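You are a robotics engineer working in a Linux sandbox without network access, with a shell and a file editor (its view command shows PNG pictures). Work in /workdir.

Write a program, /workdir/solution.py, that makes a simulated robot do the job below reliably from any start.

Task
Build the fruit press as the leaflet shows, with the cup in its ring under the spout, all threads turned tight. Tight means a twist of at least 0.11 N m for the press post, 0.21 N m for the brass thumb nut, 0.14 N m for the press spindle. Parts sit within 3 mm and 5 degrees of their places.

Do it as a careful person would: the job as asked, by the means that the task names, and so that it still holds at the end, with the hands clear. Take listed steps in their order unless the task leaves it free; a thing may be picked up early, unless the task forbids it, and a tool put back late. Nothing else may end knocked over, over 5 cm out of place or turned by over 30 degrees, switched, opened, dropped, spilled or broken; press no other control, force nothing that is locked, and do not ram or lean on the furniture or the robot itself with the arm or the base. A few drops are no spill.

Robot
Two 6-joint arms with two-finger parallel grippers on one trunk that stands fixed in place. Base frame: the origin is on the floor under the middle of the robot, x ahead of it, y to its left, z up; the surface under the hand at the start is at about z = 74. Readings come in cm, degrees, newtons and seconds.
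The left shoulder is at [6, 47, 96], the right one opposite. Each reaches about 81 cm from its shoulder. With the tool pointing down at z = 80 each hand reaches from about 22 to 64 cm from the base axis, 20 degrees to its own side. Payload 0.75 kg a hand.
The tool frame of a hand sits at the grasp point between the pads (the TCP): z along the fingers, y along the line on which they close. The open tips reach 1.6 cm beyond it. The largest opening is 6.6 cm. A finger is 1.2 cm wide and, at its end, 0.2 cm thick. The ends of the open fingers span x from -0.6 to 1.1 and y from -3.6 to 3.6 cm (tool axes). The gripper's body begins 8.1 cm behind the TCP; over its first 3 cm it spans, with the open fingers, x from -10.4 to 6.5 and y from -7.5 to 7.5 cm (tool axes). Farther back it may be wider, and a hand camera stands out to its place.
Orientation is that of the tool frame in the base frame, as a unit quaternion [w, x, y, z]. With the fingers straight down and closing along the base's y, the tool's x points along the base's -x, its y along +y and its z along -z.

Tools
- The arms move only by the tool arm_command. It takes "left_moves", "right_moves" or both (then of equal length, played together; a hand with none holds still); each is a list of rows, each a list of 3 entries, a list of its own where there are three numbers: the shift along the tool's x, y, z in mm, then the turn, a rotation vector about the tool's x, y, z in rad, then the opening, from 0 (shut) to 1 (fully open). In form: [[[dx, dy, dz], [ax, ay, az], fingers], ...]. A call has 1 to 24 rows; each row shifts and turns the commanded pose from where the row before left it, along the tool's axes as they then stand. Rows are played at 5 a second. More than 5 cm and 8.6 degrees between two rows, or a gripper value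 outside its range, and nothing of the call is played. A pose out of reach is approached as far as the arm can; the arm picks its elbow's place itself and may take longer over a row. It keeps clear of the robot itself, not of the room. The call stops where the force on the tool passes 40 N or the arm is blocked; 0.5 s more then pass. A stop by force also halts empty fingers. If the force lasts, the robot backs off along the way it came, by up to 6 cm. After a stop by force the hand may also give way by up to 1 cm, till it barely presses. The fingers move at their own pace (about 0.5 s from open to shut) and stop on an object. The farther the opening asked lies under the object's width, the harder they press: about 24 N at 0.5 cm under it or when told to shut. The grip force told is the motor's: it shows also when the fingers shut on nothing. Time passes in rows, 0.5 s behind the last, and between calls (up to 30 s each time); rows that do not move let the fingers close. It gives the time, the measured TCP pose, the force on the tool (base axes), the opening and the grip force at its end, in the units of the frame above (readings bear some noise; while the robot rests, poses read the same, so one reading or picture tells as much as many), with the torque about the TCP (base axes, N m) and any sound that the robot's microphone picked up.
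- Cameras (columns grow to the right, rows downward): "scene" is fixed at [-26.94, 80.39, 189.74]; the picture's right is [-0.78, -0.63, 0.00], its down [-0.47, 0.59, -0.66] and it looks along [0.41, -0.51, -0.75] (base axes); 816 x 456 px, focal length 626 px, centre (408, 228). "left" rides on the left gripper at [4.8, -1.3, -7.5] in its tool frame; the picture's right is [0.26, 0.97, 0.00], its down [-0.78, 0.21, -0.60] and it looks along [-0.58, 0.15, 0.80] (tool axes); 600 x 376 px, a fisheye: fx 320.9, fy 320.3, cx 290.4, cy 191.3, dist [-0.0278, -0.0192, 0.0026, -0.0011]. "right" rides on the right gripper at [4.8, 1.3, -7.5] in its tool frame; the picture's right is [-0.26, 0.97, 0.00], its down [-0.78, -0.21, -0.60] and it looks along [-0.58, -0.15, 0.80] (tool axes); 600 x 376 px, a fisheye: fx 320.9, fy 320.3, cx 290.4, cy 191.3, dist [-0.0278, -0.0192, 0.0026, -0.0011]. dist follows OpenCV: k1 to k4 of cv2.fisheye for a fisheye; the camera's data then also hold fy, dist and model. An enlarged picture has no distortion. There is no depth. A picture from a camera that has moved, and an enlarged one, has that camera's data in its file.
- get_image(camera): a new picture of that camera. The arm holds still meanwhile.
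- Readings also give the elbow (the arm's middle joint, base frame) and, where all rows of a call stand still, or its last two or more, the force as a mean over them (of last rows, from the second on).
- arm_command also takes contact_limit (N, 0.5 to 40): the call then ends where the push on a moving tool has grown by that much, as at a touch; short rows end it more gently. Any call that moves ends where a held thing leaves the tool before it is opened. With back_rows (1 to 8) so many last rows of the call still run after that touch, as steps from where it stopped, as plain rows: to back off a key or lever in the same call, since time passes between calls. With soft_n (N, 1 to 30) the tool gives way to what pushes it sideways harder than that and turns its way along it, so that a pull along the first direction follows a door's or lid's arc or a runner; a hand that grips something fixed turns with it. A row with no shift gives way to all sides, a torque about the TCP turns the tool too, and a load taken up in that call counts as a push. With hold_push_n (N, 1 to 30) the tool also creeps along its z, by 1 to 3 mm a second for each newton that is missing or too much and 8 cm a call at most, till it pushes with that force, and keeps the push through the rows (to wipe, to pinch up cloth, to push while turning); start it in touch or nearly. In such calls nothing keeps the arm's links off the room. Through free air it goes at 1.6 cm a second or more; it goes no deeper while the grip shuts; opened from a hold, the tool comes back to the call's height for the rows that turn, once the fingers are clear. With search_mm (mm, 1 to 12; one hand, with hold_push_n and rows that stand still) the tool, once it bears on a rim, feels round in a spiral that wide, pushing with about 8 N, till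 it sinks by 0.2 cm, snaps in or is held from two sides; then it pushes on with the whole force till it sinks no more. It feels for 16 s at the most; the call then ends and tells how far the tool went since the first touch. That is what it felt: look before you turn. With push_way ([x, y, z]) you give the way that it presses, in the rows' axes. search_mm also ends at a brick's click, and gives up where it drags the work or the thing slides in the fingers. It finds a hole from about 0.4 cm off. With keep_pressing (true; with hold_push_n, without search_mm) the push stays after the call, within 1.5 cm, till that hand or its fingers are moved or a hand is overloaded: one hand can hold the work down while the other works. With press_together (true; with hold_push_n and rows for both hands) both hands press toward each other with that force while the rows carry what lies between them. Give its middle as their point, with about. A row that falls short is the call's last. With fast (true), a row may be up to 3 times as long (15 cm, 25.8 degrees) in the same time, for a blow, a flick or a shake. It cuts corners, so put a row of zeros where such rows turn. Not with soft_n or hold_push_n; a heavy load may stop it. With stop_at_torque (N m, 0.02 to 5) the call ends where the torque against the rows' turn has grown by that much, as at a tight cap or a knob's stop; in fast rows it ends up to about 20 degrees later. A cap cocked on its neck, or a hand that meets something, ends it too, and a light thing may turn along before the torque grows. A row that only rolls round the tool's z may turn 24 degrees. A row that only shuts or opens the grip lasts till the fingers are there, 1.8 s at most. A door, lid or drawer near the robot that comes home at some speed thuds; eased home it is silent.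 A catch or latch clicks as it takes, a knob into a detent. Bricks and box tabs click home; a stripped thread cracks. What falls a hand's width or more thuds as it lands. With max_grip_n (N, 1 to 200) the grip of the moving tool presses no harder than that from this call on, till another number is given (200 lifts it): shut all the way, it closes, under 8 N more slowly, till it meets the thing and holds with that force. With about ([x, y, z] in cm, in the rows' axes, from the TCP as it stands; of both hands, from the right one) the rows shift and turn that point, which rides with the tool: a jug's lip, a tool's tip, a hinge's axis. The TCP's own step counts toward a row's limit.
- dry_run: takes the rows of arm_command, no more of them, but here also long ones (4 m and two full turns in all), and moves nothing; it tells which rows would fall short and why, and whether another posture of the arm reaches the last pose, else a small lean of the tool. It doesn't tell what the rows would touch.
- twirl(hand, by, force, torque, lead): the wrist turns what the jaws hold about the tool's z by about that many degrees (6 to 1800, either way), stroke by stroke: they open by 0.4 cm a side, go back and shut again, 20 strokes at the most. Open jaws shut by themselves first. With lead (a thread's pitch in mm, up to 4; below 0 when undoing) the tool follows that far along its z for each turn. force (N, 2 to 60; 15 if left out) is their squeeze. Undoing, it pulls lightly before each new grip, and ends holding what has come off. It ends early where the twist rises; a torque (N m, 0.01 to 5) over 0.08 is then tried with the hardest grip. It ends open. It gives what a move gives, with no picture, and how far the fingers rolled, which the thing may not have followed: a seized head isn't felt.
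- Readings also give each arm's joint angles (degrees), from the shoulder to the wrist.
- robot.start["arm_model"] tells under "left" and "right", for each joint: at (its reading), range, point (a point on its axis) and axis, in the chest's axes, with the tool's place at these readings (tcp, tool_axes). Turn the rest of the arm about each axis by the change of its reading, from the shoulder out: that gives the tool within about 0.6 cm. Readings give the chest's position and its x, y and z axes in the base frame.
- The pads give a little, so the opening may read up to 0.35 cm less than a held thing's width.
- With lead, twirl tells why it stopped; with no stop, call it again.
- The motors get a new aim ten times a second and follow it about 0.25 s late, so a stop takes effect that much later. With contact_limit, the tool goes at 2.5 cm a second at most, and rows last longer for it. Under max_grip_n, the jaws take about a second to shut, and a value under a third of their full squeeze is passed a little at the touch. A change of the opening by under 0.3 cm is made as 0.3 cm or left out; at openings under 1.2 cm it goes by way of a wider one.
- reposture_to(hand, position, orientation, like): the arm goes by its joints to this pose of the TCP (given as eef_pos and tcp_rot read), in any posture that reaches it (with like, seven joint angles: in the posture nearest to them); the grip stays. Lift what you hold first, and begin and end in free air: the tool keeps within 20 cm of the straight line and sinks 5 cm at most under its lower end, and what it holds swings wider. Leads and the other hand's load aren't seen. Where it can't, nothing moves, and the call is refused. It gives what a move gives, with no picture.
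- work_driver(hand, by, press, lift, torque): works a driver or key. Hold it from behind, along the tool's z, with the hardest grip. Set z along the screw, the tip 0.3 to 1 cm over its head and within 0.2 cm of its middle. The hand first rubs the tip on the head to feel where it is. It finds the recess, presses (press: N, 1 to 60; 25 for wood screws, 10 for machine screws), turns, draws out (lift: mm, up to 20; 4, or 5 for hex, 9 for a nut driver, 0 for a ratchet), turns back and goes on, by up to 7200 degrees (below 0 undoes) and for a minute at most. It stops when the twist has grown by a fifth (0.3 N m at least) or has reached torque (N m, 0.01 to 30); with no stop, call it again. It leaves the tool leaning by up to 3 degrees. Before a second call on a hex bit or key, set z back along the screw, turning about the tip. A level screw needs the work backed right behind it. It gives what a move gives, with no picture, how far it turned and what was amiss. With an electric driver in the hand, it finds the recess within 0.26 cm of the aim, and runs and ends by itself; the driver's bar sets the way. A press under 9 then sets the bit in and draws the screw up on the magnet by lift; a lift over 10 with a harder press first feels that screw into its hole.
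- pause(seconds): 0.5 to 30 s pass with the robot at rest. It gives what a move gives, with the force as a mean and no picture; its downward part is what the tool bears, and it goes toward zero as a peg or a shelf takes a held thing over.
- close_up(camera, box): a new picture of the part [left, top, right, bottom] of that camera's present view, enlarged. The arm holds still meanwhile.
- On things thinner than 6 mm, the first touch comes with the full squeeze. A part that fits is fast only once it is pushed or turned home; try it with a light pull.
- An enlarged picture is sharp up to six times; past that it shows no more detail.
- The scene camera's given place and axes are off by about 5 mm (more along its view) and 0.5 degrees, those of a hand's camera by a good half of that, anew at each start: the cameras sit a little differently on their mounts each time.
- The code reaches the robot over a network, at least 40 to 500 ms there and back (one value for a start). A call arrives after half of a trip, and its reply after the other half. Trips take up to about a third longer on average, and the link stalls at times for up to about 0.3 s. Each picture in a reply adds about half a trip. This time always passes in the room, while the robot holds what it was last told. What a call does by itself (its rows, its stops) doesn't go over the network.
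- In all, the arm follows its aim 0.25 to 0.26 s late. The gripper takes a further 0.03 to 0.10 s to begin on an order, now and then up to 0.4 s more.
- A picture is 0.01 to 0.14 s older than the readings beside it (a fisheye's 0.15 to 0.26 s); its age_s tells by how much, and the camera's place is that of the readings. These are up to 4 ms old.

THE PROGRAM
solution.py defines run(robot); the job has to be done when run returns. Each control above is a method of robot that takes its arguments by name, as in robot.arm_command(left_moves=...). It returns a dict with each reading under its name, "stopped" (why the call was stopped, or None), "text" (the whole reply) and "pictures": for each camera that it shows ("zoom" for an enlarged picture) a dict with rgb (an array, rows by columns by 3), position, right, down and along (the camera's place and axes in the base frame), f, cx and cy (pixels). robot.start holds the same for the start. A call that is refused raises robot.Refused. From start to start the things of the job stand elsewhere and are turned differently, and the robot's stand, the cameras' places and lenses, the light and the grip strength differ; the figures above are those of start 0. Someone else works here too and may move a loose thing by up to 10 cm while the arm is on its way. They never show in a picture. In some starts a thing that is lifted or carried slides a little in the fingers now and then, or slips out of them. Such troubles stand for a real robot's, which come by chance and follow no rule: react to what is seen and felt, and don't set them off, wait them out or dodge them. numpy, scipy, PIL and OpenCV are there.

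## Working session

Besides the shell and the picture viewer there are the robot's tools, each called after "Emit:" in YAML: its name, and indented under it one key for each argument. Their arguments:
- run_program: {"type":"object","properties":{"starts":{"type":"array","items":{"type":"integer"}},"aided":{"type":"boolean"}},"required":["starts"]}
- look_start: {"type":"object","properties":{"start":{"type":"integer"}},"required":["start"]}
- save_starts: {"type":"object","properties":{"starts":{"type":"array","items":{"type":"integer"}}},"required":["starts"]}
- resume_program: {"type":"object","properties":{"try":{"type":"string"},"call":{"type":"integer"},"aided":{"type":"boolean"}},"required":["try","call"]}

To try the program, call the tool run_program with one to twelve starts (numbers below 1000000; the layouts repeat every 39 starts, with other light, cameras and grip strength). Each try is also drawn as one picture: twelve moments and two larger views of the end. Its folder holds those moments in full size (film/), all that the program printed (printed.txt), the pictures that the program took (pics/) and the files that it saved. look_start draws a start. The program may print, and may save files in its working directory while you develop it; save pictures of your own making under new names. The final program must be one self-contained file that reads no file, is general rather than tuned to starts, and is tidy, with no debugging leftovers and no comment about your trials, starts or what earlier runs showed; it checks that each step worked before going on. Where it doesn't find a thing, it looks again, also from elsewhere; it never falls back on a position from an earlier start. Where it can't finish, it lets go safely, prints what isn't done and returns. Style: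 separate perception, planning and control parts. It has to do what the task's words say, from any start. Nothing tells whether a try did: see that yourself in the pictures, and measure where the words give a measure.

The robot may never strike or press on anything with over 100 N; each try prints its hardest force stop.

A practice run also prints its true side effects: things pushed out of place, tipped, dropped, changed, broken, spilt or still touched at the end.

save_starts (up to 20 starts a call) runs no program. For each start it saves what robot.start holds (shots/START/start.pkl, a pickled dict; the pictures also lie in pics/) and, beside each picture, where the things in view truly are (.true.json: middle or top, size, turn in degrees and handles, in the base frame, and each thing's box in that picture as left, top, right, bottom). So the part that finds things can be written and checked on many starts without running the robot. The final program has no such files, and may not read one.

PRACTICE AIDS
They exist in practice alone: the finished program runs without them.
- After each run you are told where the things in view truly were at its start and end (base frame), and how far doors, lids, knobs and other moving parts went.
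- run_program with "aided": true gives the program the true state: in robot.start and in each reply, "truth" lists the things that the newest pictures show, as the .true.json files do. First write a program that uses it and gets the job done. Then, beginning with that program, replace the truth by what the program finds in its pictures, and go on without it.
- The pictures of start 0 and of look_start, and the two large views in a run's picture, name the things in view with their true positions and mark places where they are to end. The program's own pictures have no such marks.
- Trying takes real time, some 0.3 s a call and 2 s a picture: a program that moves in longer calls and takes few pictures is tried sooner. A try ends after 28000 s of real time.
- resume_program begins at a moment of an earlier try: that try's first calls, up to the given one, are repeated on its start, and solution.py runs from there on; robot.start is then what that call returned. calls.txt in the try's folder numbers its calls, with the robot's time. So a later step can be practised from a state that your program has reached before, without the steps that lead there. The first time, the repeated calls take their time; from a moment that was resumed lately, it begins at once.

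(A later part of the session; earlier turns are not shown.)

```bash
cd /workdir; cat src/e_scene.py
```

```text
# ======================================================================================================================
# Perception: what is where
# ======================================================================================================================

class Part:
    """A thing of the job. It stands free at a pose, or has a seat in a rack or the press, or is held in a hand.

    If it is missing, it has only the pose at which it was last seen."""

    def __init__(self, name, shape):
        self.name, self.shape = name, shape
        self.pose = self.rack = self.seat = self.target = self.taken_at = self.last_seen = None

    @property
    def solids(self):
        return [] if self.pose is None else placed(self.pose, self.shape.solids)


class World:
    """All that is known about the bench."""

    def __init__(self, calibration):
        self.calibration = calibration
        self.base = Part("base", BASE)
        self.stave_rack, self.post_rack = Part("stave rack", STAVE_RACK), Part("post rack", POST_RACK)
        self.staves = self._racked("stave", STAVE, self.stave_rack, STAVE_SEATS)
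        self.posts = self._racked("post", POST, self.post_rack, POST_SEATS)
        self.nuts = self._racked("nut", NUT, self.post_rack, NUT_SEATS)
        self.hoop, self.ram, self.yoke = Part("hoop", HOOP), Part("ram", RAM), Part("yoke", YOKE)
        self.spindle, self.cup, self.leaflet = Part("spindle", SPINDLE), Part("cup", CUP), Part("leaflet", LEAFLET)
        self.loose = [self.stave_rack, self.post_rack, self.hoop, self.ram, self.yoke, self.cup, self.leaflet, self.spindle]
        self.parts = [self.base, *self.loose, *self.staves, *self.posts, *self.nuts]
        self.surveyed = False

    @staticmethod
    def _racked(name, shape, rack, seats):
        parts = [Part(f"{name} {k + 1}", shape) for k in range(len(seats))]
        for part, seat in zip(parts, seats):
            part.rack, part.seat = rack, seat
        return parts

    @property
    def press(self):
        return self.calibration.press

    def contents(self, rack):
        return [part for part in self.parts if part.rack is rack]

    def shape_of(self, part):
        """A part's shape with whatever stands in it."""
        return part.shape.joined([(inner.shape, inner.seat) for inner in self.contents(part)])

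    def put(self, part, frame):
        part.pose = frame
        for inner in self.contents(part):
            inner.pose = None if frame is None else frame @ inner.seat

    def build_in(self, part, seat, target):
        part.rack, part.seat, part.pose, part.target = self.base, seat, self.press @ seat, target

    def take_out(self, part, frame):
        """Takes note that a part is in no seat, but has this pose."""
        part.rack = part.seat = part.target = None
        self.put(part, frame)

    def settle(self, part, frame, target):
        """Takes note of where a part is seen, in its place or not."""
        self.take_out(part, frame)
        if target.holds(part.shape, inv(self.press) @ frame):
            self.build_in(part, inv(self.press) @ frame, target)

    def lose(self, part, frame):
        part.last_seen = frame
        self.take_out(part, None)

    @property
    def missing(self):
        return [part for part in self.parts if part.last_seen is not None]

    def seated(self, target):
        return next((part for part in self.parts if part.target is target), None)

    def supply(self, shape):
        """The parts of a shape that are still to be built in; one that has come out of its rack goes first."""
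        parts = [part for part in self.parts if part.shape is shape and not part.target]
        return [part for part in parts if not part.rack][:1] or parts

    def part_solids(self, without=()):
        self.put(self.base, self.press)
        return [solid for part in self.parts if part not in without for solid in part.solids]

    def obstacles(self, without=()):
        """Everything that an arm has to keep off, with all the room that parts not yet found might fill."""
        x, y = self.press[:2, 3]
        solids = room_solids(self.press) + self.part_solids(without)
        solids += [tube(17, (0, 14), frame=standing(*part.last_seen[:2, 3], TABLE)) for part in self.missing]
        if not self.surveyed:
            solids.append(block((0, 200), both(200), (0, TABLE + 17)))
        if self.leaflet.pose is None:
            solids.append(block((x + 17, 200), (y - 60, y + 5), (0, TABLE + 27)))
        return solids


Finding = namedtuple("Finding", "pose support share")
NOTHING = Finding(np.eye(4), 0.0, 0.0)
UPRIGHT, LYING, FOUND = spread([0.6, 0.6, 0.12], [0.3, 0.3, 3]), spread([0.6, 0.6, 0.5], [10, 6, 4]), 0.42

# How far a load may be from where the fingers took it, ever wider: its slide, its lean toward a pad and its swing.
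LOAD_DOUBTS = (0.25, 1.2, 3), (0.3, 1.2, 7), (0.6, 3, 14), (0.8, 5, 25)


def footprint(picture, bench):
    """The middle and half sizes of the piece of the bench (lowest and highest corner) that a picture shows."""
    cells = np.stack([*grid(*(np.arange(bench[0][i], bench[1][i] + 1, 2.0) for i in (0, 1))), ], 1)
    cells = cells[picture.shows(np.eye(4), np.c_[cells, np.full(len(cells), TABLE + 2)])]
    return ((cells.min(0) + cells.max(0)) / 2, np.ptp(cells, axis=0) / 2 + 3) if len(cells) > 20 else None


def finding_in(picture, shape, guess, doubt):
    """How well a shape, fitted near a guess, agrees with the edges and colours of one picture."""
    fit = fit_shape([picture], shape, guess, doubt)
    share = fit.seen / len(shape.edges)
    return Finding(fit.pose, fit.support * min(1, 0.2 + colour_support(picture, shape, fit.pose)), share * (fit.seen >= 20))


def confirmed(pictures, shape, guess, doubt):
    """Fits a shape in each picture by itself, as the cameras' poses disagree a little, and blends what they find."""
    findings = [finding_in(picture, shape, guess, doubt) for picture in pictures]
    supports, shares = np.array([finding[1:] for finding in findings]).T
    weights = shares * supports ** 4 + 1e-9
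    twist = weights @ to_twist(inv(guess) @ np.array([finding.pose for finding in findings])) / weights.sum()
    return Finding(guess @ from_twist(twist), shares ** 2 @ supports / ((shares ** 2).sum() + 0.02), shares.sum())


def find_shape(pictures, shape, bench, taken=(), levels=(TABLE,), doubt=UPRIGHT, yaws=None):
    """The pose on a piece of the bench, clear of some solids, at which a shape agrees best with some pictures."""
    leads, taken, balls = [], Solids(taken), balls_in(shape.solids)
    for picture in pictures:
        area = footprint(picture, bench)
        for level in levels if area else ():
            leads += [(*lead, picture) for lead in likely_places(picture, shape, area, yaws, level, count=3)]
    leads = [lead for lead in leads if (bench[0] < lead[1][:2, 3]).all() and (lead[1][:2, 3] < bench[1]).all()
             and taken.clearance(moved(lead[1], balls[:, :3])[None], balls[:, 3], 1) > -1.3]
    findings = [finding_in(picture, shape, guess, doubt) for _, guess, picture in sorted(leads, key=lambda lead: -lead[0])[:10]]
    distinct = []
    for finding in sorted(findings, key=lambda finding: -finding.support * finding.share / (finding.share + 0.1)):
        if len(distinct) < 3 and all(norm(finding.pose[:3, 3] - other[:3, 3]) > 1.5 for other in distinct):
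            distinct.append(finding.pose)
    return max((confirmed(pictures, shape, guess, doubt) for guess in distinct), key=lambda found: found.support, default=NOTHING)


class Eyes:
    """Takes pictures with the hands' cameras and keeps the calibration and the world up to date with them."""

    def __init__(self, robot, world, arms):
        self.robot, self.world, self.arms, self.calibration = robot, world, arms, world.calibration
        self.zoom = Zoom(robot.start["pictures"]["left"])
        self.scene = self.press_in_scene = None

    def _aim(self, picture, without=()):
        """Gives a picture its camera's true pose and all that may hide something from it, but for some parts."""
        without = [inner for part in without for inner in (part, *self.world.contents(part))]
        if picture.anchored is None:
            picture.camera = self.arms[picture.hand].chain.camera(picture.joints)
        else:
            picture.camera = self.world.press @ picture.anchored
        picture.hiders = picture.robot_solids + room_solids(self.world.press)[1:2] + self.world.part_solids(without)
        picture.hiders += [solid for part, solids in picture.loads if part not in without for solid in solids]
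        return picture

    def photograph(self, hand, points, margin=0.04, without=()):
        """An enlarged picture that holds some points."""
        arm, mount = self.arms[hand], self.arms[hand].chain.mount
        box = self.zoom.box_for(moved(inv(arm.tool @ mount), points), margin)
        picture = Picture(self.robot.close_up(camera=hand, box=box)["pictures"]["zoom"])
        picture.hand, picture.joints, picture.anchored = hand, arm.joints, None
        for sign in (1, -1):
            picture.cover(moved(inv(mount), finger_corners(arm.width, sign, (1.7, -4.4, -5.6))), 0.012 * picture.focal)
        picture.robot_solids = [solid for other in self.arms.values() if other is not arm
                                for solid in other.solids]
        picture.loads = [(other.load, other.load_solids) for other in self.arms.values() if other.load]
        return self._aim(picture, without)

    def _from_scene(self, data):
        """A picture of the scene camera, with the arms covered up."""
        picture = Picture(data)
        for solid in (solid for arm in self.arms.values() for solid in arm.solids):
            picture.cover(moved(inv(picture.camera), corners_of(solid)), 1)
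        picture.hand, picture.robot_solids, picture.loads = "scene", [], []
        return picture

    def overview(self, reply):
        """Finds the press roughly in the picture of the scene camera. Tells whether that worked."""
        self.scene = self._from_scene(reply["pictures"]["scene"])
        found = find_shape([self.scene], BASE, np.array([(25, -25), (72, 35)]), doubt=spread([1, 1, 0.3], [0.4, 0.4, 3]),
                           yaws=np.arange(-20, 21, 4.0))
        if found.support > 0.25:
            self.calibration.expect(found.pose[:2, 3], 2.0 if found.support > 0.55 else 4.0)
        return found.support > 0.55

    def align_scene(self):
        """Measures where the scene camera takes the press to be, once the press's true place is known."""
        self.press_in_scene = press = self.world.press
        fit = fit_shape([self.overlook(press[:3, 3], 18)], BASE, press, spread([1.5, 1.5, 0.7], [0.4, 0.4, 1]))
        note("scene", support=fit.support, err=to_twist(inv(press) @ fit.pose))
        if fit.support > 0.5:
            self.press_in_scene = fit.pose

    def overlook(self, place, within):
        """An enlarged piece of the scene camera's view that shows the bench round a place."""
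        points = corners_of(block(both(within), both(within), (0, within), standing(*place[:2], TABLE)))
        pixels = self.scene.pixels(moved(inv(self.scene.stated), points)).clip(0, self.scene.size).astype(int)
        box = [*pixels.min(0).tolist(), *pixels.max(0).tolist()]
        picture = self._from_scene(self.robot.close_up(camera="scene", box=box)["pictures"]["zoom"])
        picture.anchored = inv(self.press_in_scene) @ picture.stated
        return picture

    def sight_press(self, hand):
        """Looks at the press and calibrates with it. Tells whether it was seen."""
        calibration, arm = self.calibration, self.arms[hand]
        doubt = calibration.doubt(hand, arm.joints)
        off = math.sqrt(np.trace(doubt[:3, :3])) + 10 * math.sqrt(np.trace(doubt[3:, 3:]))
        corners = [corners_of(solid) for solid in BASE.solids if off > 0.3 or solid[0][2, 3] > 2]
        picture = self.photograph(hand, moved(calibration.press, np.vstack(corners)), 0.02 + min(0.3, off / 50), [self.world.base])
        fit = fit_shape([picture], BASE, calibration.press, 2 * doubt)
        if fit.support < 0.7 and off > 0.25:
            area, yaws = (calibration.press[:3, 3], min(30, 3 + 2 * off)), yaw_of(calibration.press) + np.arange(-9, 10, 3.0)
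            leads = [lead for lift in (-3, -1.5, 0, 1.5, 3) for lead in likely_places(picture, BASE, area, yaws, TABLE + lift, 0.4, 2)]
            fits = [fit_shape([picture], BASE, guess, spread(1, 3)) for _, guess in sorted(leads, key=lambda lead: -lead[0])[:3]]
            fit = max([fit, *fits], key=lambda fit: fit.support * (fit.seen >= 60))
        note("press", hand, off=off, support=fit.support, seen=fit.seen, err=to_twist(inv(calibration.press) @ fit.pose) * [1, 1, 1, 57, 57, 57], show=(picture, BASE, fit.pose), quiet=off < 0.3 and fit.support > 0.7)
        if fit.seen < 60 or fit.support < (0.7 if off > 0.25 else 0.55):
            return False
        calibration.add(hand, arm.joints, inv(picture.camera) @ fit.pose, fit.information)
        return True

    def at_press(self, hand, points):
        """A close picture of some points by the press, its camera anchored to the press as it shows there."""
        world, picture = self.world, self.photograph(hand, points, 0.15, [self.world.base])
        shape, doubt = world.shape_of(world.base), self.calibration.doubt(hand, picture.joints)
        fit = fit_shape([picture], shape, world.press, 3 * doubt)
        note("anchor", hand, support=fit.support, seen=fit.seen, err=to_twist(inv(world.press) @ fit.pose) * [1, 1, 1, 57, 57, 57], show=(picture, shape, fit.pose))
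        if fit.seen >= 40 and fit.support > 0.45:
            seen = inv(picture.camera) @ fit.pose
            if fit.support > 0.6:
                self.calibration.add(hand, picture.joints, seen, fit.information)
            picture.anchored = inv(seen)
        return picture

    def measure(self, part, pictures, guess, doubts):
        """The pose of a part that is about where it is guessed to be, or None. A wider doubt has to pay off."""
        pictures, fit = [self._aim(picture, [part]) for picture in pictures], None
        for doubt in doubts:
            if fit is None or fit.support < 0.75:
                wider = fit_shape(pictures, part.shape, guess, doubt)
                fit = wider if fit is None or (wider.support > fit.support + 0.05 and wider.seen > 0.7 * fit.seen) else fit
        for picture in pictures:
            note("measure", part.name, picture.hand, support=fit.support, seen=fit.seen, err=to_twist(inv(guess) @ fit.pose) * [1, 1, 1, 57, 57, 57], show=(picture, part.shape, fit.pose))
        return fit.pose if fit.seen >= 12 and fit.support > part.shape.least_support else None

    def measure_load(self, arm, pictures):
        """Measures how a hand holds its load. Tells whether the load was seen."""
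        guess, pads = arm.load_pose, arm.tool @ shift(PAD_MIDDLE, 0, 1.0)
        seen = self.measure(arm.load, pictures, guess, [spread_about(guess, pads, [slide, 0.1, slide], [lean, swing, 1.2])
                                                        for slide, lean, swing in LOAD_DOUBTS])
        if seen is not None:
            arm.in_tool = inv(arm.tool) @ seen
        return seen is not None

    def locate(self, hand, part):
        """Looks closely at a part, and at the rack that it stands in. Tells whether it is still about there."""
        world = self.world
        picture = self.photograph(hand, moved(part.pose, part.shape.corners), 0.25 if part.rack else 0.1)
        if part.rack:
            stages = [(part.rack, world.shape_of(part.rack), [0.6, 0.6, 0.12], [0.3, 0.3, 3]),
                      (part, part.shape, [0.1, 0.1, 0.05], [1.5, 1.5, 2])]
        elif lean_of(part.pose) < 20:
            stages = [(part, part.shape, [0.6, 0.6, 0.12], [1, 1, 3])]
        else:
            stages = [(part, part.shape, [0.4, 0.4, 0.08], [1, 1, 3])]
        for seen, shape, shifts, degrees in stages:
            doubt = spread_about(seen.pose, pose(moved(seen.pose, seen.shape.middle)), shifts, degrees)
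            fit = fit_shape([self._aim(picture, [seen])], shape, seen.pose, doubt)
            note("locate", seen.name, support=fit.support, seen=fit.seen, err=to_twist(inv(seen.pose) @ fit.pose) * [1, 1, 1, 57, 57, 57], show=(picture, shape, fit.pose))
            if fit.seen < 12 or fit.support < part.shape.least_support - 0.05:
                return False
            world.put(seen, fit.pose)
        return True

    def locate_load(self, arm, holder):
        """The pose at which one hand's camera sees the other hand's load, or None."""
        guess, part = holder.load_pose, holder.load
        picture = self.photograph(arm.hand, moved(guess, part.shape.corners), 0.1)
        return self.measure(part, [picture], guess, [spread_about(guess, holder.tool, shifts, degrees)
                                                     for shifts, degrees in ((0.3, 2), (0.5, 5))])

    def scan(self, hand):
        """A wide picture of what lies beyond the fingers."""
        return self.photograph(hand, moved(self.arms[hand].chain.camera(self.arms[hand].joints), [(-0.65, -1.1, 1), (0.65, 0.2, 1)]), 0)

    def search(self, part, pictures, near=None, guesses=()):
        """The pose at which some pictures show a loose part: at a guessed one, near a place or anywhere; or None."""
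        world, middle = self.world, self.world.press[:2, 3]
        bench = (middle - [25, 63], middle + [40, 63]) if near is None else (near[:2] - 14, near[:2] + 14)
        pictures, taken = [self._aim(picture, [part]) for picture in pictures], world.part_solids([part, *world.contents(part)])
        findings = [confirmed(pictures, part.shape, guess, spread([0.4, 0.4, 0.4], [2, 2, 3])) for guess in guesses]
        levels = (TABLE, TABLE + BOARD_TOP)
        if part is world.spindle:
            findings.append(self._racked_spindle(pictures))
        else:
            yaws = np.arange(-40, 41, 2.0) if part is world.leaflet else None
            findings.append(find_shape(pictures, world.shape_of(part), bench, taken, levels[:1 + world.surveyed], yaws=yaws))
        for rest in part.shape.rests if world.surveyed or part is world.spindle else ():
            found = find_shape(pictures, part.shape.laid(rest), bench, taken, levels, LYING)
            findings.append(found._replace(pose=found.pose @ rest))
        found = max(findings, key=lambda found: found.support)
        note("search", part.name, supports=np.array([f.support for f in findings]), at=found.pose[:3, 3], yaw=yaw_of(found.pose), lean=lean_of(found.pose), show=(pictures[-1], part.shape, found.pose) if world.surveyed else None)
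        return found.pose if found.support > FOUND else None

    def _racked_spindle(self, pictures):
        if self.world.post_rack.pose is None:
            return NOTHING
        upright, doubt = self.world.post_rack.pose @ SPINDLE_SEAT, spread([0.4, 0.4, 0.15], [1, 1, 10])
        picture = max(pictures, key=lambda picture: picture.shows(upright, SPINDLE.edges[:, :3]).sum())
        turned = [finding_in(picture, SPINDLE, upright @ turn("z", yaw), doubt) for yaw in range(0, 180, 20)]
        return confirmed(pictures, SPINDLE, max(turned, key=lambda found: found.support).pose, doubt)
```

```bash
cd /workdir; cat src/f_planning.py
```

```text
# ======================================================================================================================
# Planning: free paths, viewpoints and grasps
# ======================================================================================================================

TAKING_GAP, SWEEP_GAP, RELEASE_GAP, LIFT = 0.55, 0.5, 0.3, 2.8
HANDOVER_COST, RELAY_COST, AWKWARD = 3.0, 9.0, 7.0


class Stuck(Exception):
    """A step cannot be done the way it was tried."""


class Space:
    """The room that one arm has among some solids, with some openings and perhaps a load (solids in the tool's frame)."""

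    OWN = Solids([PLATFORM])

    def __init__(self, chain, solids, opening=FULL_OPENING, load=()):
        self.chain, self.solids, self.body = chain, Solids(solids), body_balls(chain.hand) + [0, 0, 0, 0.2]
        self.groups = [*map(finger_balls, np.atleast_1d(opening)), self.body]
        self.groups += [balls_in(load)] if load else []

    def clearance(self, joints, enough=3.0):
        """How far the arm keeps from everything in each posture; far below zero where it cannot take the posture.

        The robot goes by its drawing when it keeps a hand off its own platform."""
        result = np.full(len(joints), -9.0)
        able = joint_room(joints) > -3
        if able.any():
            elbow, wrist, tool = self.chain.frames(joints[able])
            links = np.concatenate([moved(frame, np.outer(np.linspace(*ends, 6), UP))
                                    for frame, ends in ((elbow, (-20, 0)), (wrist, (-25, -3)))], 1)
            sets = [(moved(tool, balls[:, :3]), balls[:, 3]) for balls in self.groups] + [(links, 3.5)]
            drawn = moved(DRAWN[self.chain.hand].tool(joints[able]), self.body[:, :3]), self.body[:, 3]
            result[able] = np.min([self.solids.clearance(*balls, enough) for balls in sets] + [self.OWN.clearance(*drawn, enough)], 0)
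        return result

    def route(self, start, goal, margin=2.5, upright=None):
        """A joint path that keeps the margin, or near its ends as much of it as the ends have; or None.

        On the way an axis of the tool may have to stay about upright."""
        ends = np.array([start, goal])
        places, rooms = self.chain.tool(ends)[:, :3, 3], self.clearance(ends, margin)

        def leans(path):
            return np.zeros(len(path)) if upright is None else np.arccos((self.chain.tool(path)[:, 2, :3] @ upright).clip(-1, 1))

        def free(path):
            away = norm(self.chain.tool(path)[:, None, :3, 3] - places, axis=2)
            needed = np.minimum((rooms - 0.15 * np.abs(rooms) - 0.1 + 0.15 * away).min(1), margin - 0.1)
            return (self.clearance(path, margin) >= needed) & (leans(path) < leans(ends).max() + 0.35)

        def leg(first, second):
            return np.linspace(first, second, 2 + int(np.abs((second - first) * [1, 1, 1, 0.4, 0.4, 0.25]).max() / 1.2))

        if free(leg(start, goal)).all():
            return leg(start, goal)
        random = np.random.default_rng(0)
        lifted = [self.chain.joints_for(shift(z=rise) @ tool @ shift(z=-back))
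                  for tool in self.chain.tool(ends) for rise, back in ((4, 0), (9, 0), (0, 5), (7, 5), (15, 8))]
        blends = [start + (goal - start) * share for share in (0, 0.3, 0.7, 1)]
        raised = [q + [0, -back, -up, 0, 0, 0] for q in blends for back, up in ((12, -5), (25, -8), (40, -15), (15, 15))]
        loose = start + (goal - start) * random.random((40, 1)) + random.normal([0, -25, 5, 0, 0, 0], 18, (40, 6))
        nodes = np.vstack([lifted, raised, loose])
        if upright is not None:
            tools = self.chain.tool(np.vstack([np.linspace(start, goal, 7)[1:-1], raised, loose[:20]]))
            nodes = np.vstack([nodes, self.chain.joints_for(np.array([righted(tool, upright) for tool in tools]))])
        nodes = nodes[joint_room(nodes) > 0]
        nodes = np.vstack([ends, nodes[free(nodes)]])
        lengths = norm((nodes[:, None] - nodes) * [1, 1, 0.8, 0.3, 0.4, 0.3], axis=2) + 6
        checked = {}
        while len(checked) < 250:
            order = shortest_way(lengths)
            if not order:
                break
            for pair in zip(order, order[1:]):
                if pair not in checked:
                    checked[pair] = free(leg(*nodes[list(pair)])).all()
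                if not checked[pair]:
                    lengths[pair] = lengths[pair[::-1]] = np.inf
                    break
            else:
                return np.vstack([leg(nodes[i], nodes[j]) for i, j in zip(order, order[1:])])
        return None


def righted(tool, axis):
    """A tool pose, turned about its TCP by as little as it takes for an axis of the tool to point up."""
    across = np.cross(axis, tool[2, :3])
    return tool @ from_twist([0, 0, 0, *(across / (norm(across) + 1e-9) * math.atan2(norm(across), axis @ tool[2, :3]))])


def shortest_way(lengths):
    """The nodes on the shortest way from node 0 to node 1."""
    costs, before = lengths[0].copy(), np.zeros(len(lengths), int)
    for _ in range(5):
        through = costs[:, None] + lengths
        before = np.where(through.min(0) < costs, through.argmin(0), before)
        costs = np.minimum(costs, through.min(0))
    order = [1] if np.isfinite(costs[1]) else []
    while order and order[0] != 0:
        order.insert(0, int(before[order[0]]))
    return order


def viewpoints(space, target, distances, margin=3.0):
    """Postures in which the hand's camera has a point in clear view beyond the fingers, and their distances."""
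    swing, tilt, roll, distance = grid(np.arange(-75, 76, 25), np.arange(0, 61, 12), np.arange(-150, 151, 30), distances)
    tools = pointing((0, 0, 0), space.chain.bearing_to(target) + swing, tilt, roll)
    sight = np.array([-0.1, 0.05 * space.chain.side, 1.0])
    tools[:, :3, 3] = target - np.einsum("nij,nj->ni", tools[:, :3, :3], space.chain.mount[:3, 3] + np.outer(distance, sight))
    joints = space.chain.joints_for(tools)
    able = np.flatnonzero(joint_room(joints) > 3)
    able = able[space.clearance(joints[able], margin) >= margin]
    return joints[able], distance[able]


def side_view(space, present, points, hiders, other_eye, across, avoid=()):
    """A posture from which a hand's camera sees some points well: from another side than another eye does, as nearly
    as may be along a line across, and not from the places to avoid."""
    target, hiders = points.mean(0), Solids(hiders)
    postures = np.vstack([present, viewpoints(space, target, (24, 32), 5.0)[0]])
    cameras = space.chain.camera(postures)
    sights, other = cameras[:, :3, 3] - target, (other_eye - target) / norm(other_eye - target)
    ways = sights / norm(sights, axis=1, keepdims=True)
    merits = 40 * norm(np.cross(ways, other), axis=1).clip(None, 0.85) + 30 * np.abs(ways @ across).clip(None, 0.65)
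    merits -= 0.7 * norm(sights, axis=1) + 0.08 * np.abs(postures - present).max(1)
    for place in avoid:
        merits -= 2 * (12 - norm(cameras[:, :3, 3] - place, axis=1)).clip(0)
    ahead = moved(inv(cameras[0]), target)
    in_view = ahead[2] > 15 and abs(ahead[0]) < 0.55 * ahead[2] and -0.95 < ahead[1] / ahead[2] < -0.1
    merits[0] += 8 if in_view and space.clearance(present[None], 4.0)[0] >= 4 else -np.inf
    best = np.argsort(-merits)[:120]
    merits = merits[best] - [50 * hiders.hide(camera[:3, 3], points).mean() for camera in cameras[best]]
    note("side view", merit=merits.max(), stay=best[merits.argmax()] == 0, sight=sights[best[merits.argmax()]], across=abs(ways[best[merits.argmax()]] @ across))
    return postures[best[merits.argmax()]] if np.isfinite(merits.max()) else None


def way_up(chain, joints, height):
    """A joint path that takes the fingers straight up, swinging them out only as far as the arm's reach asks."""
    tool, path = chain.tool(joints), [joints]
    bearing, tilt = chain.bearing_to(tool[:3, 3]), 0
    for z in np.arange(tool[2, 3] + 1, height + 1):
        for tilt in np.arange(tilt, 90, 1.0):
            swung = turn("z", bearing) @ turn("y", -tilt) @ turn("z", -bearing) @ tool
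            posture = chain.joints_for(pose((*tool[:2, 3], z), swung[:3, :3]))
            if posture[2] > 35 and posture[4] < 118:
                path.append(posture)
                break


def parking(hand):
    return DRAWN[hand].joints_for(pointing((30, 41 * SIDES[hand], 118), -14 * SIDES[hand], 10))


def posture_cost(joints):
    """Grows as a joint nears an end of its range or the arm straightens; endless where no room is left to correct."""
    room = joint_room(joints)
    return np.where(room < 3, np.inf, ((13 - room).clip(0) / 6) ** 2 + ((48 - joints[..., 2]).clip(0) / 14) ** 2)


def opening_for(width, gap):
    return min(FULL_OPENING, width + 2 * gap)


def grip_costs(chain, solids, grips, frames, away, gaps):
    """The cost of each grip on a part in each of some poses: the hand, with some gaps at its pads, comes and goes
    along its fingers, the part along a shift that leads away."""
    tools = frames @ np.array([grip.tool for grip in grips])[:, None]
    widths, costs = (np.array([grip[k] for grip in grips])[:, None] for k in (1, 2))
    postures = [chain.joints_for(tools @ shift(z=-back)) for back in (0, 2, 5)]
    ends = [postures[0], postures[2], chain.joints_for(pose(away) @ tools)]
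    costs = costs + np.max([posture_cost(joints) for joints in ends], 0) + 1.2 * (1 + tools[..., 2, 2])
    costs[np.ptp(ends, axis=0).max(-1) > 60] = np.inf
    for width in np.unique(widths):
        space, clear = Space(chain, solids, [opening_for(width, gap) for gap in gaps]), np.full(costs.shape, 0.6)
        for joints in postures:
            chosen = np.isfinite(costs) & (widths == width) & (clear > 0.05)
            clear[chosen] = np.minimum(clear[chosen], space.clearance(joints[chosen], 0.6))
        costs += np.where(clear > 0.05, ((0.6 - clear) / 0.4) ** 2, np.inf)
    return costs


def other_hand(hand):
    return "left" if hand == "right" else "right"


def putting_costs(chain, solids, shape, grips, target):
    """The cost of each grip for each seat of a target and each way round that the part fits there."""
    return np.stack([cost + np.max([grip_costs(chain, solids, grips, seat @ turn("z", -turned) @ shape.symmetries,
                                               target.way_out(seat), (0, RELEASE_GAP)) for turned in {0, target.lead_in}], 0)
                     for seat, cost in zip(target.seats, target.costs)], 1)


def meeting(giver, taker, held, shape, costs, solids):
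    """Where one hand, holding a part, can give it to the other, whose grips have some costs.

    Gives the cost of that, the giver's joints and the taker's grip, or None."""
    offers = []
    in_the_way = Solids(placed(held.tool, hand_solids(held.width, 2 * RELEASE_GAP))
                        + placed(held.tool @ shift(z=-3), hand_solids(held.width + 2 * RELEASE_GAP)))
    for k in np.argsort(costs)[:min(60, np.isfinite(costs).sum())]:
        grip = shape.grips[k]
        balls, tools = np.vstack([finger_balls(opening_for(grip.width, TAKING_GAP)), body_balls(taker.hand)]), shape.symmetries @ grip.tool
        room = np.min([in_the_way.clearance(moved(tools @ shift(z=-back), balls[:, :3]), balls[:, 3], 1.5) for back in (0, 3)], 0)
        offers += [Grip(tool, grip.width, costs[k] + 1.5 - free) for tool, free in zip(tools, room) if free > 0.3]
    offers = sorted(offers, key=lambda grip: grip.cost)[:150]
    x, y, z, swing, tilt, roll = grid((29, 37), (-9, 0, 9), (106,), (-45, -20, 0, 20, 45), (5, 20, 35, 50, 65), (-75, -45, -20, 0, 20, 45, 75))
    tools = pointing(np.c_[x, y, z], swing - 60 * giver.side, tilt, roll)
    postures = giver.joints_for(tools)
    ease = posture_cost(postures) + posture_cost(giver.joints_for(tools @ shift(z=-5)))
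    postures, frames, ease = postures[ease < 2], tools[ease < 2] @ inv(held.tool), ease[ease < 2]
    if not offers:
        return None
    takes = frames @ np.array([grip.tool for grip in offers])[:, None]
    totals = np.array([grip.cost for grip in offers])[:, None] + ease + 3 * (1 - np.abs(frames[:, 2, 2]))
    totals += np.maximum(posture_cost(taker.joints_for(takes)), posture_cost(taker.joints_for(takes @ shift(z=-5))))
    for offer, place in zip(*np.unravel_index(np.argsort(totals, axis=None)[:min(40, np.isfinite(totals).sum())], totals.shape)):
        giving = Space(giver, solids, held.width, placed(inv(held.tool), shape.solids))
        taking = Space(taker, solids + giver.solids(postures[place], held.width)[:2])
        if min(giving.clearance(postures[place][None]), taking.clearance(taker.joints_for(takes[offer, place])[None])) > 2:
            return totals[offer, place], postures[place], offers[offer]
    return None


Pick = namedtuple("Pick", "cost hand part variant grip")


def plan_pick(world, parts, target):
    """The hand, the part out of some alike and the grip with which a target is best served: straight, by way of the
    other hand, or else by setting the part down for a new grip."""
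    shape, target, picks, takes, puts = parts[0].shape, target.within(world.press), [], {}, {}
    variants = np.concatenate([shape.symmetries @ lean for lean in [np.eye(4), *shape.leans]])
    frames = np.concatenate([part.pose @ variants for part in parts])
    solids, gaps = (world.obstacles(parts), (0, TAKING_GAP)) if len(parts) == 1 else (world.obstacles(), (TAKING_GAP,))
    chains = world.calibration.chains
    for hand, chain in chains.items():
        takes[hand] = grip_costs(chain, solids, shape.grips, frames, LIFT * UP, gaps)
        takes[hand] += np.tile(np.arange(len(variants)) >= len(shape.symmetries), len(parts))
        puts[hand] = putting_costs(chain, world.obstacles(parts), shape, shape.grips, target).min((1, 2))
        puts[hand][puts[hand] > AWKWARD - 1] = np.inf

    def pick(hand, k, cost):
        part, variant = divmod(takes[hand][k].argmin(), len(variants))
        return Pick(cost + takes[hand][k].min(), hand, parts[part], variants[variant], shape.grips[k])

    for hand in SIDES:
        k = (takes[hand].min(1) + puts[hand]).argmin()
        picks += [pick(hand, k, puts[hand][k]), pick(hand, takes[hand].min(1).argmin(), RELAY_COST)]
    for hand in SIDES:
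        ease = takes[hand].min(1)
        for k in np.argsort(ease + np.random.default_rng(0).random(len(ease)))[:8]:
            if ease[k] + HANDOVER_COST + puts[other_hand(hand)].min() < min(pick.cost for pick in picks):
                met = meeting(chains[hand], chains[other_hand(hand)], shape.grips[k], shape, puts[other_hand(hand)], world.obstacles(parts))
                picks += [pick(hand, k, HANDOVER_COST + met[0])] if met else []
    return min(picks, key=lambda pick: pick.cost)


def free_spots(world, part):
    """Places on the bench, or on the board's front corners, at which a part can rest clear of all else."""
    shape = part.shape
    radius = norm(moved(shape.stance, shape.corners)[:, :2], axis=1).max()
    spots = standing(*grid(np.arange(radius - 20.5, 28, 3), np.arange(-57, 58, 3), 0))
    if radius < 3.2:
        spots = np.concatenate([standing(-12, both(8.5), BOARD_TOP), spots])
    floor = np.stack(grid(np.arange(-15, 16.0), np.arange(-15, 16.0), 0.7), 1)
    floor, spots = floor[norm(floor, axis=1) < radius + 1], world.press @ spots
    return spots[Solids(world.obstacles([part])).clearance(moved(spots, floor), 0.5, 0.2) > 0.1]


def plan_rest(world, chain, part, grip, target):
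    """The pose at which a hand should set its load down: close by, or where a target is then served best; or None."""
    shape, spots, rests = part.shape, free_spots(world, part), []
    middle = chain.stand[:3, 3] * [0, 0 if target else 0.5, 0] + [32, 0, TABLE]
    ways = turn("z", np.arange(0, 360, 15))[:, None] @ shape.stance @ shape.symmetries[::len(shape.symmetries) // 2]
    for spot in spots[np.argsort(norm(spots[:, :3, 3] - middle, axis=1))[::2]]:
        frames = spot @ ways.reshape(-1, 4, 4)
        costs = grip_costs(chain, world.obstacles([part]), [grip], frames, LIFT * UP, (RELEASE_GAP,))[0]
        if costs.min() < AWKWARD:
            resting = Part(part.name, shape)
            resting.pose = frames[costs.argmin()]
            rests.append((costs.min() + (plan_pick(world, [resting], target).cost if target else 0), resting.pose))
        if len(rests) == 6:
            break
    return min(rests, key=lambda rest: rest[0], default=(0, None))[1]


class Sweep(namedtuple("Sweep", "merit hand hold tilt bearings")):
    """How a hand turns a round part: its tilt, and the bearings that it passes in one stroke, clockwise."""

    def tools(self, frames, bearings):
        return frames @ pinching((0, 0, self.hold.height), bearings, self.tilt, self.hold.depth)


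def nimble(joints):
    """Whether postures are far enough from the ends of the joints' ranges and from a straight elbow or wrist."""
    return (joint_room(joints) > 4) & (joints[..., 2] > 36) & (joints[..., 4] > 18)


def longest_run(able, joints):
    """The indices of the longest stretch of a round of postures that an arm can pass in one go."""
    runs = [[]]
    for k in np.tile(np.arange(len(able)), 2):
        if not able[k] or np.abs(joints[k] - joints[k - 1]).max() > 15:
            runs.append([])
        runs[-1] += [k] * int(able[k])
    return max(runs, key=len)


def plan_sweep(chain, solids, frames, hold):
    """The best way for an arm to turn a part that sinks from the first pose to the last."""
    space, bearings, sweeps = Space(chain, solids, opening_for(hold.width, SWEEP_GAP)), np.arange(180, -180, -5.0), []
    for tilt in range(-70, 71, 5):
        sweep = Sweep(0, chain.hand, hold, tilt, bearings)
        postures = [chain.joints_for(sweep.tools(frame, bearings)) for frame in frames]
        able = nimble(np.array(postures)).all(0)
        for joints in postures:
            able[able] = space.clearance(joints[able], 0.3) >= 0.3
        run = longest_run(able, postures[0])
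        if len(run) > 4:
            span = 5 * (len(run) - 1)
            sweeps.append(sweep._replace(merit=min(span, 200) - abs(tilt), bearings=bearings[run[0]] - np.arange(0, span + 1, 5)))
    return max(sweeps, default=None)


class Crank(namedtuple("Crank", "merit hand bearing tilt swing first span")):
    """How shut fingers push the spindle's bar round: their bearing and tilt, the share of their way round by which
    that bearing swings along, the azimuth at which a stroke begins and its span.

    The angles of a stroke count clockwise from its beginning; the bar runs some degrees ahead of the fingers."""

    RADIUS, DIP, AHEAD, HOP = 3.3, 1.2, 28, shift(z=3.5)

    @property
    def finger(self):
        """The point of the tool that is level with the bar."""
        return PAD_MIDDLE, 0, FINGER_TIP - self.DIP / math.cos(math.radians(self.tilt))

    def tools(self, foot, angles):
        """The tool's poses at some angles of a stroke, for a spindle whose foot is at a given place."""
        azimuths = self.first - np.asarray(angles)
        places = moved(standing(*foot, azimuths), (self.RADIUS, 0, BAR_HEIGHT))
        return pinching(places, self.bearing + self.swing * (azimuths - self.bearing - 180), self.tilt, FINGER_TIP - self.finger[2])

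    def angle_of(self, tool, foot):
        x, y, _ = moved(tool, self.finger) - foot
        return wrapped(self.first - math.degrees(math.atan2(y, x)) - self.span / 2) + self.span / 2

    def way_at(self, angle):
        """The direction in which fingers at an angle have to push the bar."""
        return turn("z", self.first - angle - self.AHEAD - 90)[:3, 0]

    def entry(self, chain, spindle):
        """An early angle at which the fingers can come down beside the bar of a spindle with this pose, and their room."""
        angles, space = np.arange(0, 180, 5), Space(chain, placed(spindle, SPINDLE.solids[2:]), 0)
        tools = self.tools(spindle[:3, 3], angles)
        room = np.min([space.clearance(chain.joints_for(shift(z=rise) @ tools), 0.4) for rise in (0, 1, 2)], 0)
        best = (room - angles / 200).argmax()
        return angles[best], room[best]


def plan_crank(chain, solids, top, home):
    """The best way for an arm to crank the spindle, whose foot sinks from one place to another.

    A stroke has to leave the bar so that the next one can begin behind its other end."""
    bearing, cranks = chain.bearing_to(top), []
    high, low = Space(chain, solids + placed(pose(top), SPINDLE.solids[:2]), 0), Space(chain, solids, 0)
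    for tilt, swing, early, span in itertools.product(range(0, 61, 5), (0, 0.12), (75, 90, 105, 115), (215, 235)):
        crank = Crank(-tilt - 20 * swing - early / 10 - span / 5, chain.hand, bearing, tilt, swing, bearing + 180 + early, span)
        angles = np.arange(0, span + 1, 5)
        postures = chain.joints_for(np.array([crank.tools(top, angles), crank.tools(home, angles), Crank.HOP @ crank.tools(top, angles)]))
        if nimble(postures).all() and min(high.clearance(postures[0]).min(), low.clearance(postures[1]).min()) > 0.2:
            start, room = crank.entry(chain, standing(*top, crank.first - span - crank.AHEAD + 5))
            cranks += [crank._replace(merit=crank.merit + 100 * room)] if start == 0 else []
    return max(cranks, default=None)
```

```bash
cd /workdir; cat src/g_control.py
```

```text
# ======================================================================================================================
# Control
# ======================================================================================================================

JOINT_STIFFNESS = np.array([140, 140, 140, 17.5, 17.5, 17.5])


def tool_reading(reply, hand):
    w, *axis = reply[hand + "_tcp_rot"]
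    return from_twist([*reply[hand + "_eef_pos"], *(np.array(axis) / norm(axis) * 2 * math.atan2(norm(axis), w))])


def joint_reading(reply, hand):
    """The joint readings, sharpened with the finer reading of the tool's pose."""
    joints = np.delete(reply[hand + "_joint angles"], 2).astype(float)
    weights = np.array([1 / 0.01] * 3 + [1 / 0.002] * 3)
    rates = DRAWN[hand].jacobian(joints) * weights[:, None]
    error = to_twist(inv(DRAWN[hand].tool(joints)) @ tool_reading(reply, hand)) * weights
    return joints + np.linalg.solve(rates.T @ rates + np.eye(6) / 0.1 ** 2, rates.T @ error)


def usual_trail(hand, joints, load=0.0):
    """By how much the joints trail their commands when falling (first row) and rising, through friction, the arm's
    weight and that of a load (N)."""
    tools = DRAWN[hand].tool(joints + np.degrees(0.001) * np.eye(7, 6, -1))
    own, outer = ((heights[1:] - heights[0]) / 0.001 for heights in ((tools @ shift(z=z))[:, 2, 3] for z in (-10, 1)))
    friction = [0.16, 0.05, 0.31, 0.18, 0.18, 0.2] + np.abs(own) * [0, 0.015, 0.005, 0.009, 0, 0]
    return own * [0, 0.0224, 0.0141, 0.052, 0.03, 0] + load * outer / JOINT_STIFFNESS + np.outer([-1, 1], friction)


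def resampled(path, stations, marks):
    return np.stack([np.interp(marks, stations, angles) for angles in path.T], 1)


class Slipped(Stuck):
    """A load has left the fingers, last seen at some pose."""

    def __init__(self, part, frame):
        super().__init__(f"the {part.name} has left the fingers")
        self.part, self.frame = part, frame


class Arm:
    """Moves one arm along joint paths.

    Friction makes each joint trail its command, so the command leads it by what it has trailed in that direction."""

    JUMP = np.array([0.13, 0.2, 0.25, 0.45, 0.33, 0.4])
    ROW_GRAIN = np.array([0.01] * 3 + [0.0001] * 3)

    def __init__(self, robot, chain, arms):
        self.robot, self.chain, self.hand, self.arms = robot, chain, chain.hand, arms
        self.extra_trail, self.rising = np.zeros((2, 6)), np.zeros(6, int)
        self.opening = self.sent_opening = FULL_OPENING
        self.load = self.in_tool = self.load_width = self.stopped = None
        self.in_step, self.bias = False, np.eye(4)
        self.read(robot.start)
        self.sent = tool_reading(robot.start, self.hand)

    def read(self, reply):
        self.joints, self.width = joint_reading(reply, self.hand), reply[self.hand + "_gripper_width"]
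        self.force, self.torque = (np.array(reply[self.hand + key]) for key in ("_wrist_force", "_ft_torque"))

    def _take(self, reply):
        """Takes in the readings of both arms, since one that rests still creeps and may lose its load."""
        self.stopped = reply.get("stopped")
        for arm in self.arms.values():
            arm.read(reply)
        for arm in self.arms.values():
            if arm.load and arm.width < arm.load_width - 0.6:
                slipped, arm.load = Slipped(arm.load, arm.load_pose), None
                raise slipped

    @property
    def tool(self):
        return self.chain.tool(self.joints)

    @property
    def eye(self):
        return self.chain.camera(self.joints)[:3, 3]

    @property
    def solids(self):
        return self.chain.solids(self.joints, self.width)

    @property
    def load_pose(self):
        return self.tool @ self.in_tool

    @property
    def grip(self):
        return Grip(inv(self.in_tool), self.load_width, 0)

    @property
    def load_solids(self):
        return placed(self.load_pose, self.load.shape.solids) if self.load else []

    def _trail(self, joints):
        return usual_trail(self.hand, joints, self.load.shape.weight if self.load else 0) + self.extra_trail

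    def get_in_step(self):
        """Rows are steps from the robot's commanded pose, which is only known after it was given in full."""
        command = self.joints + self._trail(self.joints).mean(0)
        tool = DRAWN[self.hand].tool(command)
        try:
            reply = self.robot.reposture_to(hand=self.hand, position=tool[:3, 3].tolist(), orientation=quaternion_of(tool),
                                            like=np.insert(command, 2, 0).tolist())
        except self.robot.Refused:
            return
        self.sent, self.in_step = tool, True
        self._take(reply)

    def _play(self, commands, **options):
        """Sends commanded joint angles as rows, after one that waits for the fingers if their opening is new."""
        sent, rows = self.sent, []
        for tool in [sent] * (self.opening != self.sent_opening) + list(DRAWN[self.hand].tool(commands)):
            far, turned = gap_between(sent, tool)
            for pieces in range(1 + int(max(far / 4.9, turned / 8.5)), 0, -1):
                step = np.round(to_twist(inv(sent) @ tool) / pieces / self.ROW_GRAIN) * self.ROW_GRAIN
                sent = sent @ from_twist(step)
                rows.append(([(10 * step[:3]).tolist(), step[3:].tolist(), min(1.0, self.opening / FULL_OPENING)], sent))
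        for first in range(0, len(rows), 24):
            moves, ends = zip(*rows[first:first + 24])
            reply = self.robot.arm_command(**{self.hand + "_moves": list(moves)}, **options)
            self.sent, self.sent_opening = ends[-1], self.opening
            fell_short = "out of reach" in reply["text"]
            if reply.get("stopped") or fell_short:
                self.sent, self.in_step = tool_reading(reply, self.hand), False
            self._take(reply)
            if self.stopped:
                return
            if fell_short:
                note("fell short")
                self.get_in_step()
                return

    @property
    def _command(self):
        command = DRAWN[self.hand].joints_for(self.sent)
        return self.joints if np.isnan(command).any() else self.joints + wrapped(command - self.joints)

    def _commands(self, postures):
        """The commands that bring the joints to each posture in turn."""
        commands, reached = [self._command], self.joints.copy()
        for goal in postures:
            going = np.abs(goal - reached) > 0.15 * self.JUMP
            self.rising[going], reached[going] = (goal > reached)[going], goal[going]
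            commands.append(np.where(going, reached + self._trail(reached)[self.rising, range(6)], commands[-1]))
        return np.array(commands[1:])

    def _learn(self, before):
        """Takes note of how far the joints trail after a move through free air."""
        surprise = self._command - self.joints - self._trail(self.joints)[self.rising, range(6)]
        slid = (2 * self.rising - 1) * (self.joints - before) > 0.8 * self.JUMP
        self.extra_trail[self.rising, range(6)] += 0.1 * surprise.clip(-1, 1) * slid

    def follow(self, path, pace=1.0, free=True, **options):
        """Runs along a joint path, starting and ending gently. Tells whether it got to the end."""
        pieces = 1 + int(np.abs(np.diff(path, axis=0)).max() / 6)
        path = resampled(path, np.arange(len(path)), np.linspace(0, len(path) - 1, (len(path) - 1) * pieces + 1))
        far, turned = gap_between(*(self.chain.tool(part) for part in (path[:-1], path[1:])))
        run = np.r_[0, np.cumsum(np.max([far / 3.2, turned / 6.2, np.abs(np.diff(path, axis=0)).max(1) / 9], 0))] / pace
        legs = max(1, math.ceil(run[-1] / 19))
        ramp = np.ones(1)
        while ramp.sum() < run[-1] / legs:
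            ramp = np.minimum(1, 0.3 * np.minimum(np.arange(len(ramp) + 1), np.arange(len(ramp), -1, -1)) + 0.3)
        for leg in range(legs):
            marks = (leg + np.cumsum(ramp) / ramp.sum()) * run[-1] / legs
            before = self.joints
            self._play(self._commands(resampled(path, run, marks)), **options)
            if self.stopped:
                return False
            if free and self.in_step:
                self._learn(before)
        return True

    def _postures(self, tools):
        postures = self.chain.joints_for(tools)
        if not joint_room(postures).min() > -4 or np.abs(np.diff([self.joints, *postures], axis=0)).max() > 90:
            raise Stuck(f"the way is out of the {self.hand} arm's reach")
        return postures

    def trace(self, tools, pace=0.4, free=True, **options):
        """Takes the tool through a series of poses."""
        return self.follow(np.vstack([self.joints, self._postures(tools)]), pace, free, **options)

    def line(self, goal, pace=0.4, free=True, **options):
        far, turned = gap_between(self.tool, goal)
        return self.trace(between(self.tool, goal, np.linspace(0, 1, 2 + int(far + turned / 3))[1:]), pace, free, **options)

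    def venture(self, tools, pace, free=True):
        """Takes the tool through a series of poses, as far as the joints allow."""
        path = np.vstack([self.joints, self.chain.joints_for(tools)])
        able = (joint_room(path) > min(0, joint_room(self.joints) - 0.5)) & (np.abs(path - self.joints).max(1) < 120)
        able = np.minimum.accumulate(able)
        if able.sum() > 1:
            self.follow(path[able], pace, free)

    def withdraw(self, distance, pace):
        """Draws the hand back along its fingers."""
        self.venture(self.tool @ shift(z=-np.linspace(0, distance, 11)[1:]), pace)

    def approach(self, goal, back, points, within, tries=6, loose=(0, 0, 0), sunk=np.inf):
        """Slides the tool to a goal from a shift back, till points that ride with it land within some distance of
        their places, not counting a loose direction, or have sunk so far against it. Tells how far off they are.

        A sticking joint cannot creep, so each correction takes a new run-up."""
        loose, aim = np.array(loose, float), goal
        for attempt in range(tries):
            shares = [1, 1, 0.65, 0.3, 0] if attempt else [1, 0.65, 0.3, 0]
            self._play(self._commands(self._postures(pose(np.outer(shares, back)) @ aim)))
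            short = loose @ (self.tool - goal)[:3, 3]
            landed = pose(-short * loose) @ self.tool
            misses = moved(landed, points) - moved(goal, points)
            off = norm(misses - np.outer(misses @ loose, loose), axis=1).max()
            note("approach", attempt, off=off, miss=(moved(self.tool, points) - moved(goal, points)).mean(0), force=self.force)
            if off < within or -short > sunk or self.stopped or attempt == tries - 1:
                break
            aim = aim @ from_twist(0.55 * to_twist(inv(landed) @ goal))
        self.bias = inv(goal) @ aim
        return off

    def relax(self):
        """Takes the push off whatever the tool leans on, leaving the joints where they are."""
        self._play((self.joints + self._trail(self.joints).mean(0))[None])

    def push(self, point, force):
        """Leans on something with a point of the tool, with about some force, by bending the soft joints."""
        torques = (moved(self.chain.tool(self.joints + np.degrees(0.001) * np.eye(6)), point) - moved(self.tool, point)) @ force / 0.001
        trail = self._trail(self.joints)
        command = self.joints + trail.mean(0) + np.ptp(trail, axis=0) / 2 * np.tanh(torques / JOINT_STIFFNESS / 0.3)
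        self._play(np.linspace(self._command, command + torques / JOINT_STIFFNESS, 5)[1:])

    def open_to(self, opening, **options):
        self.opening, self.sent_opening = opening, None
        self._play(np.zeros((0, 6)), **options)
```

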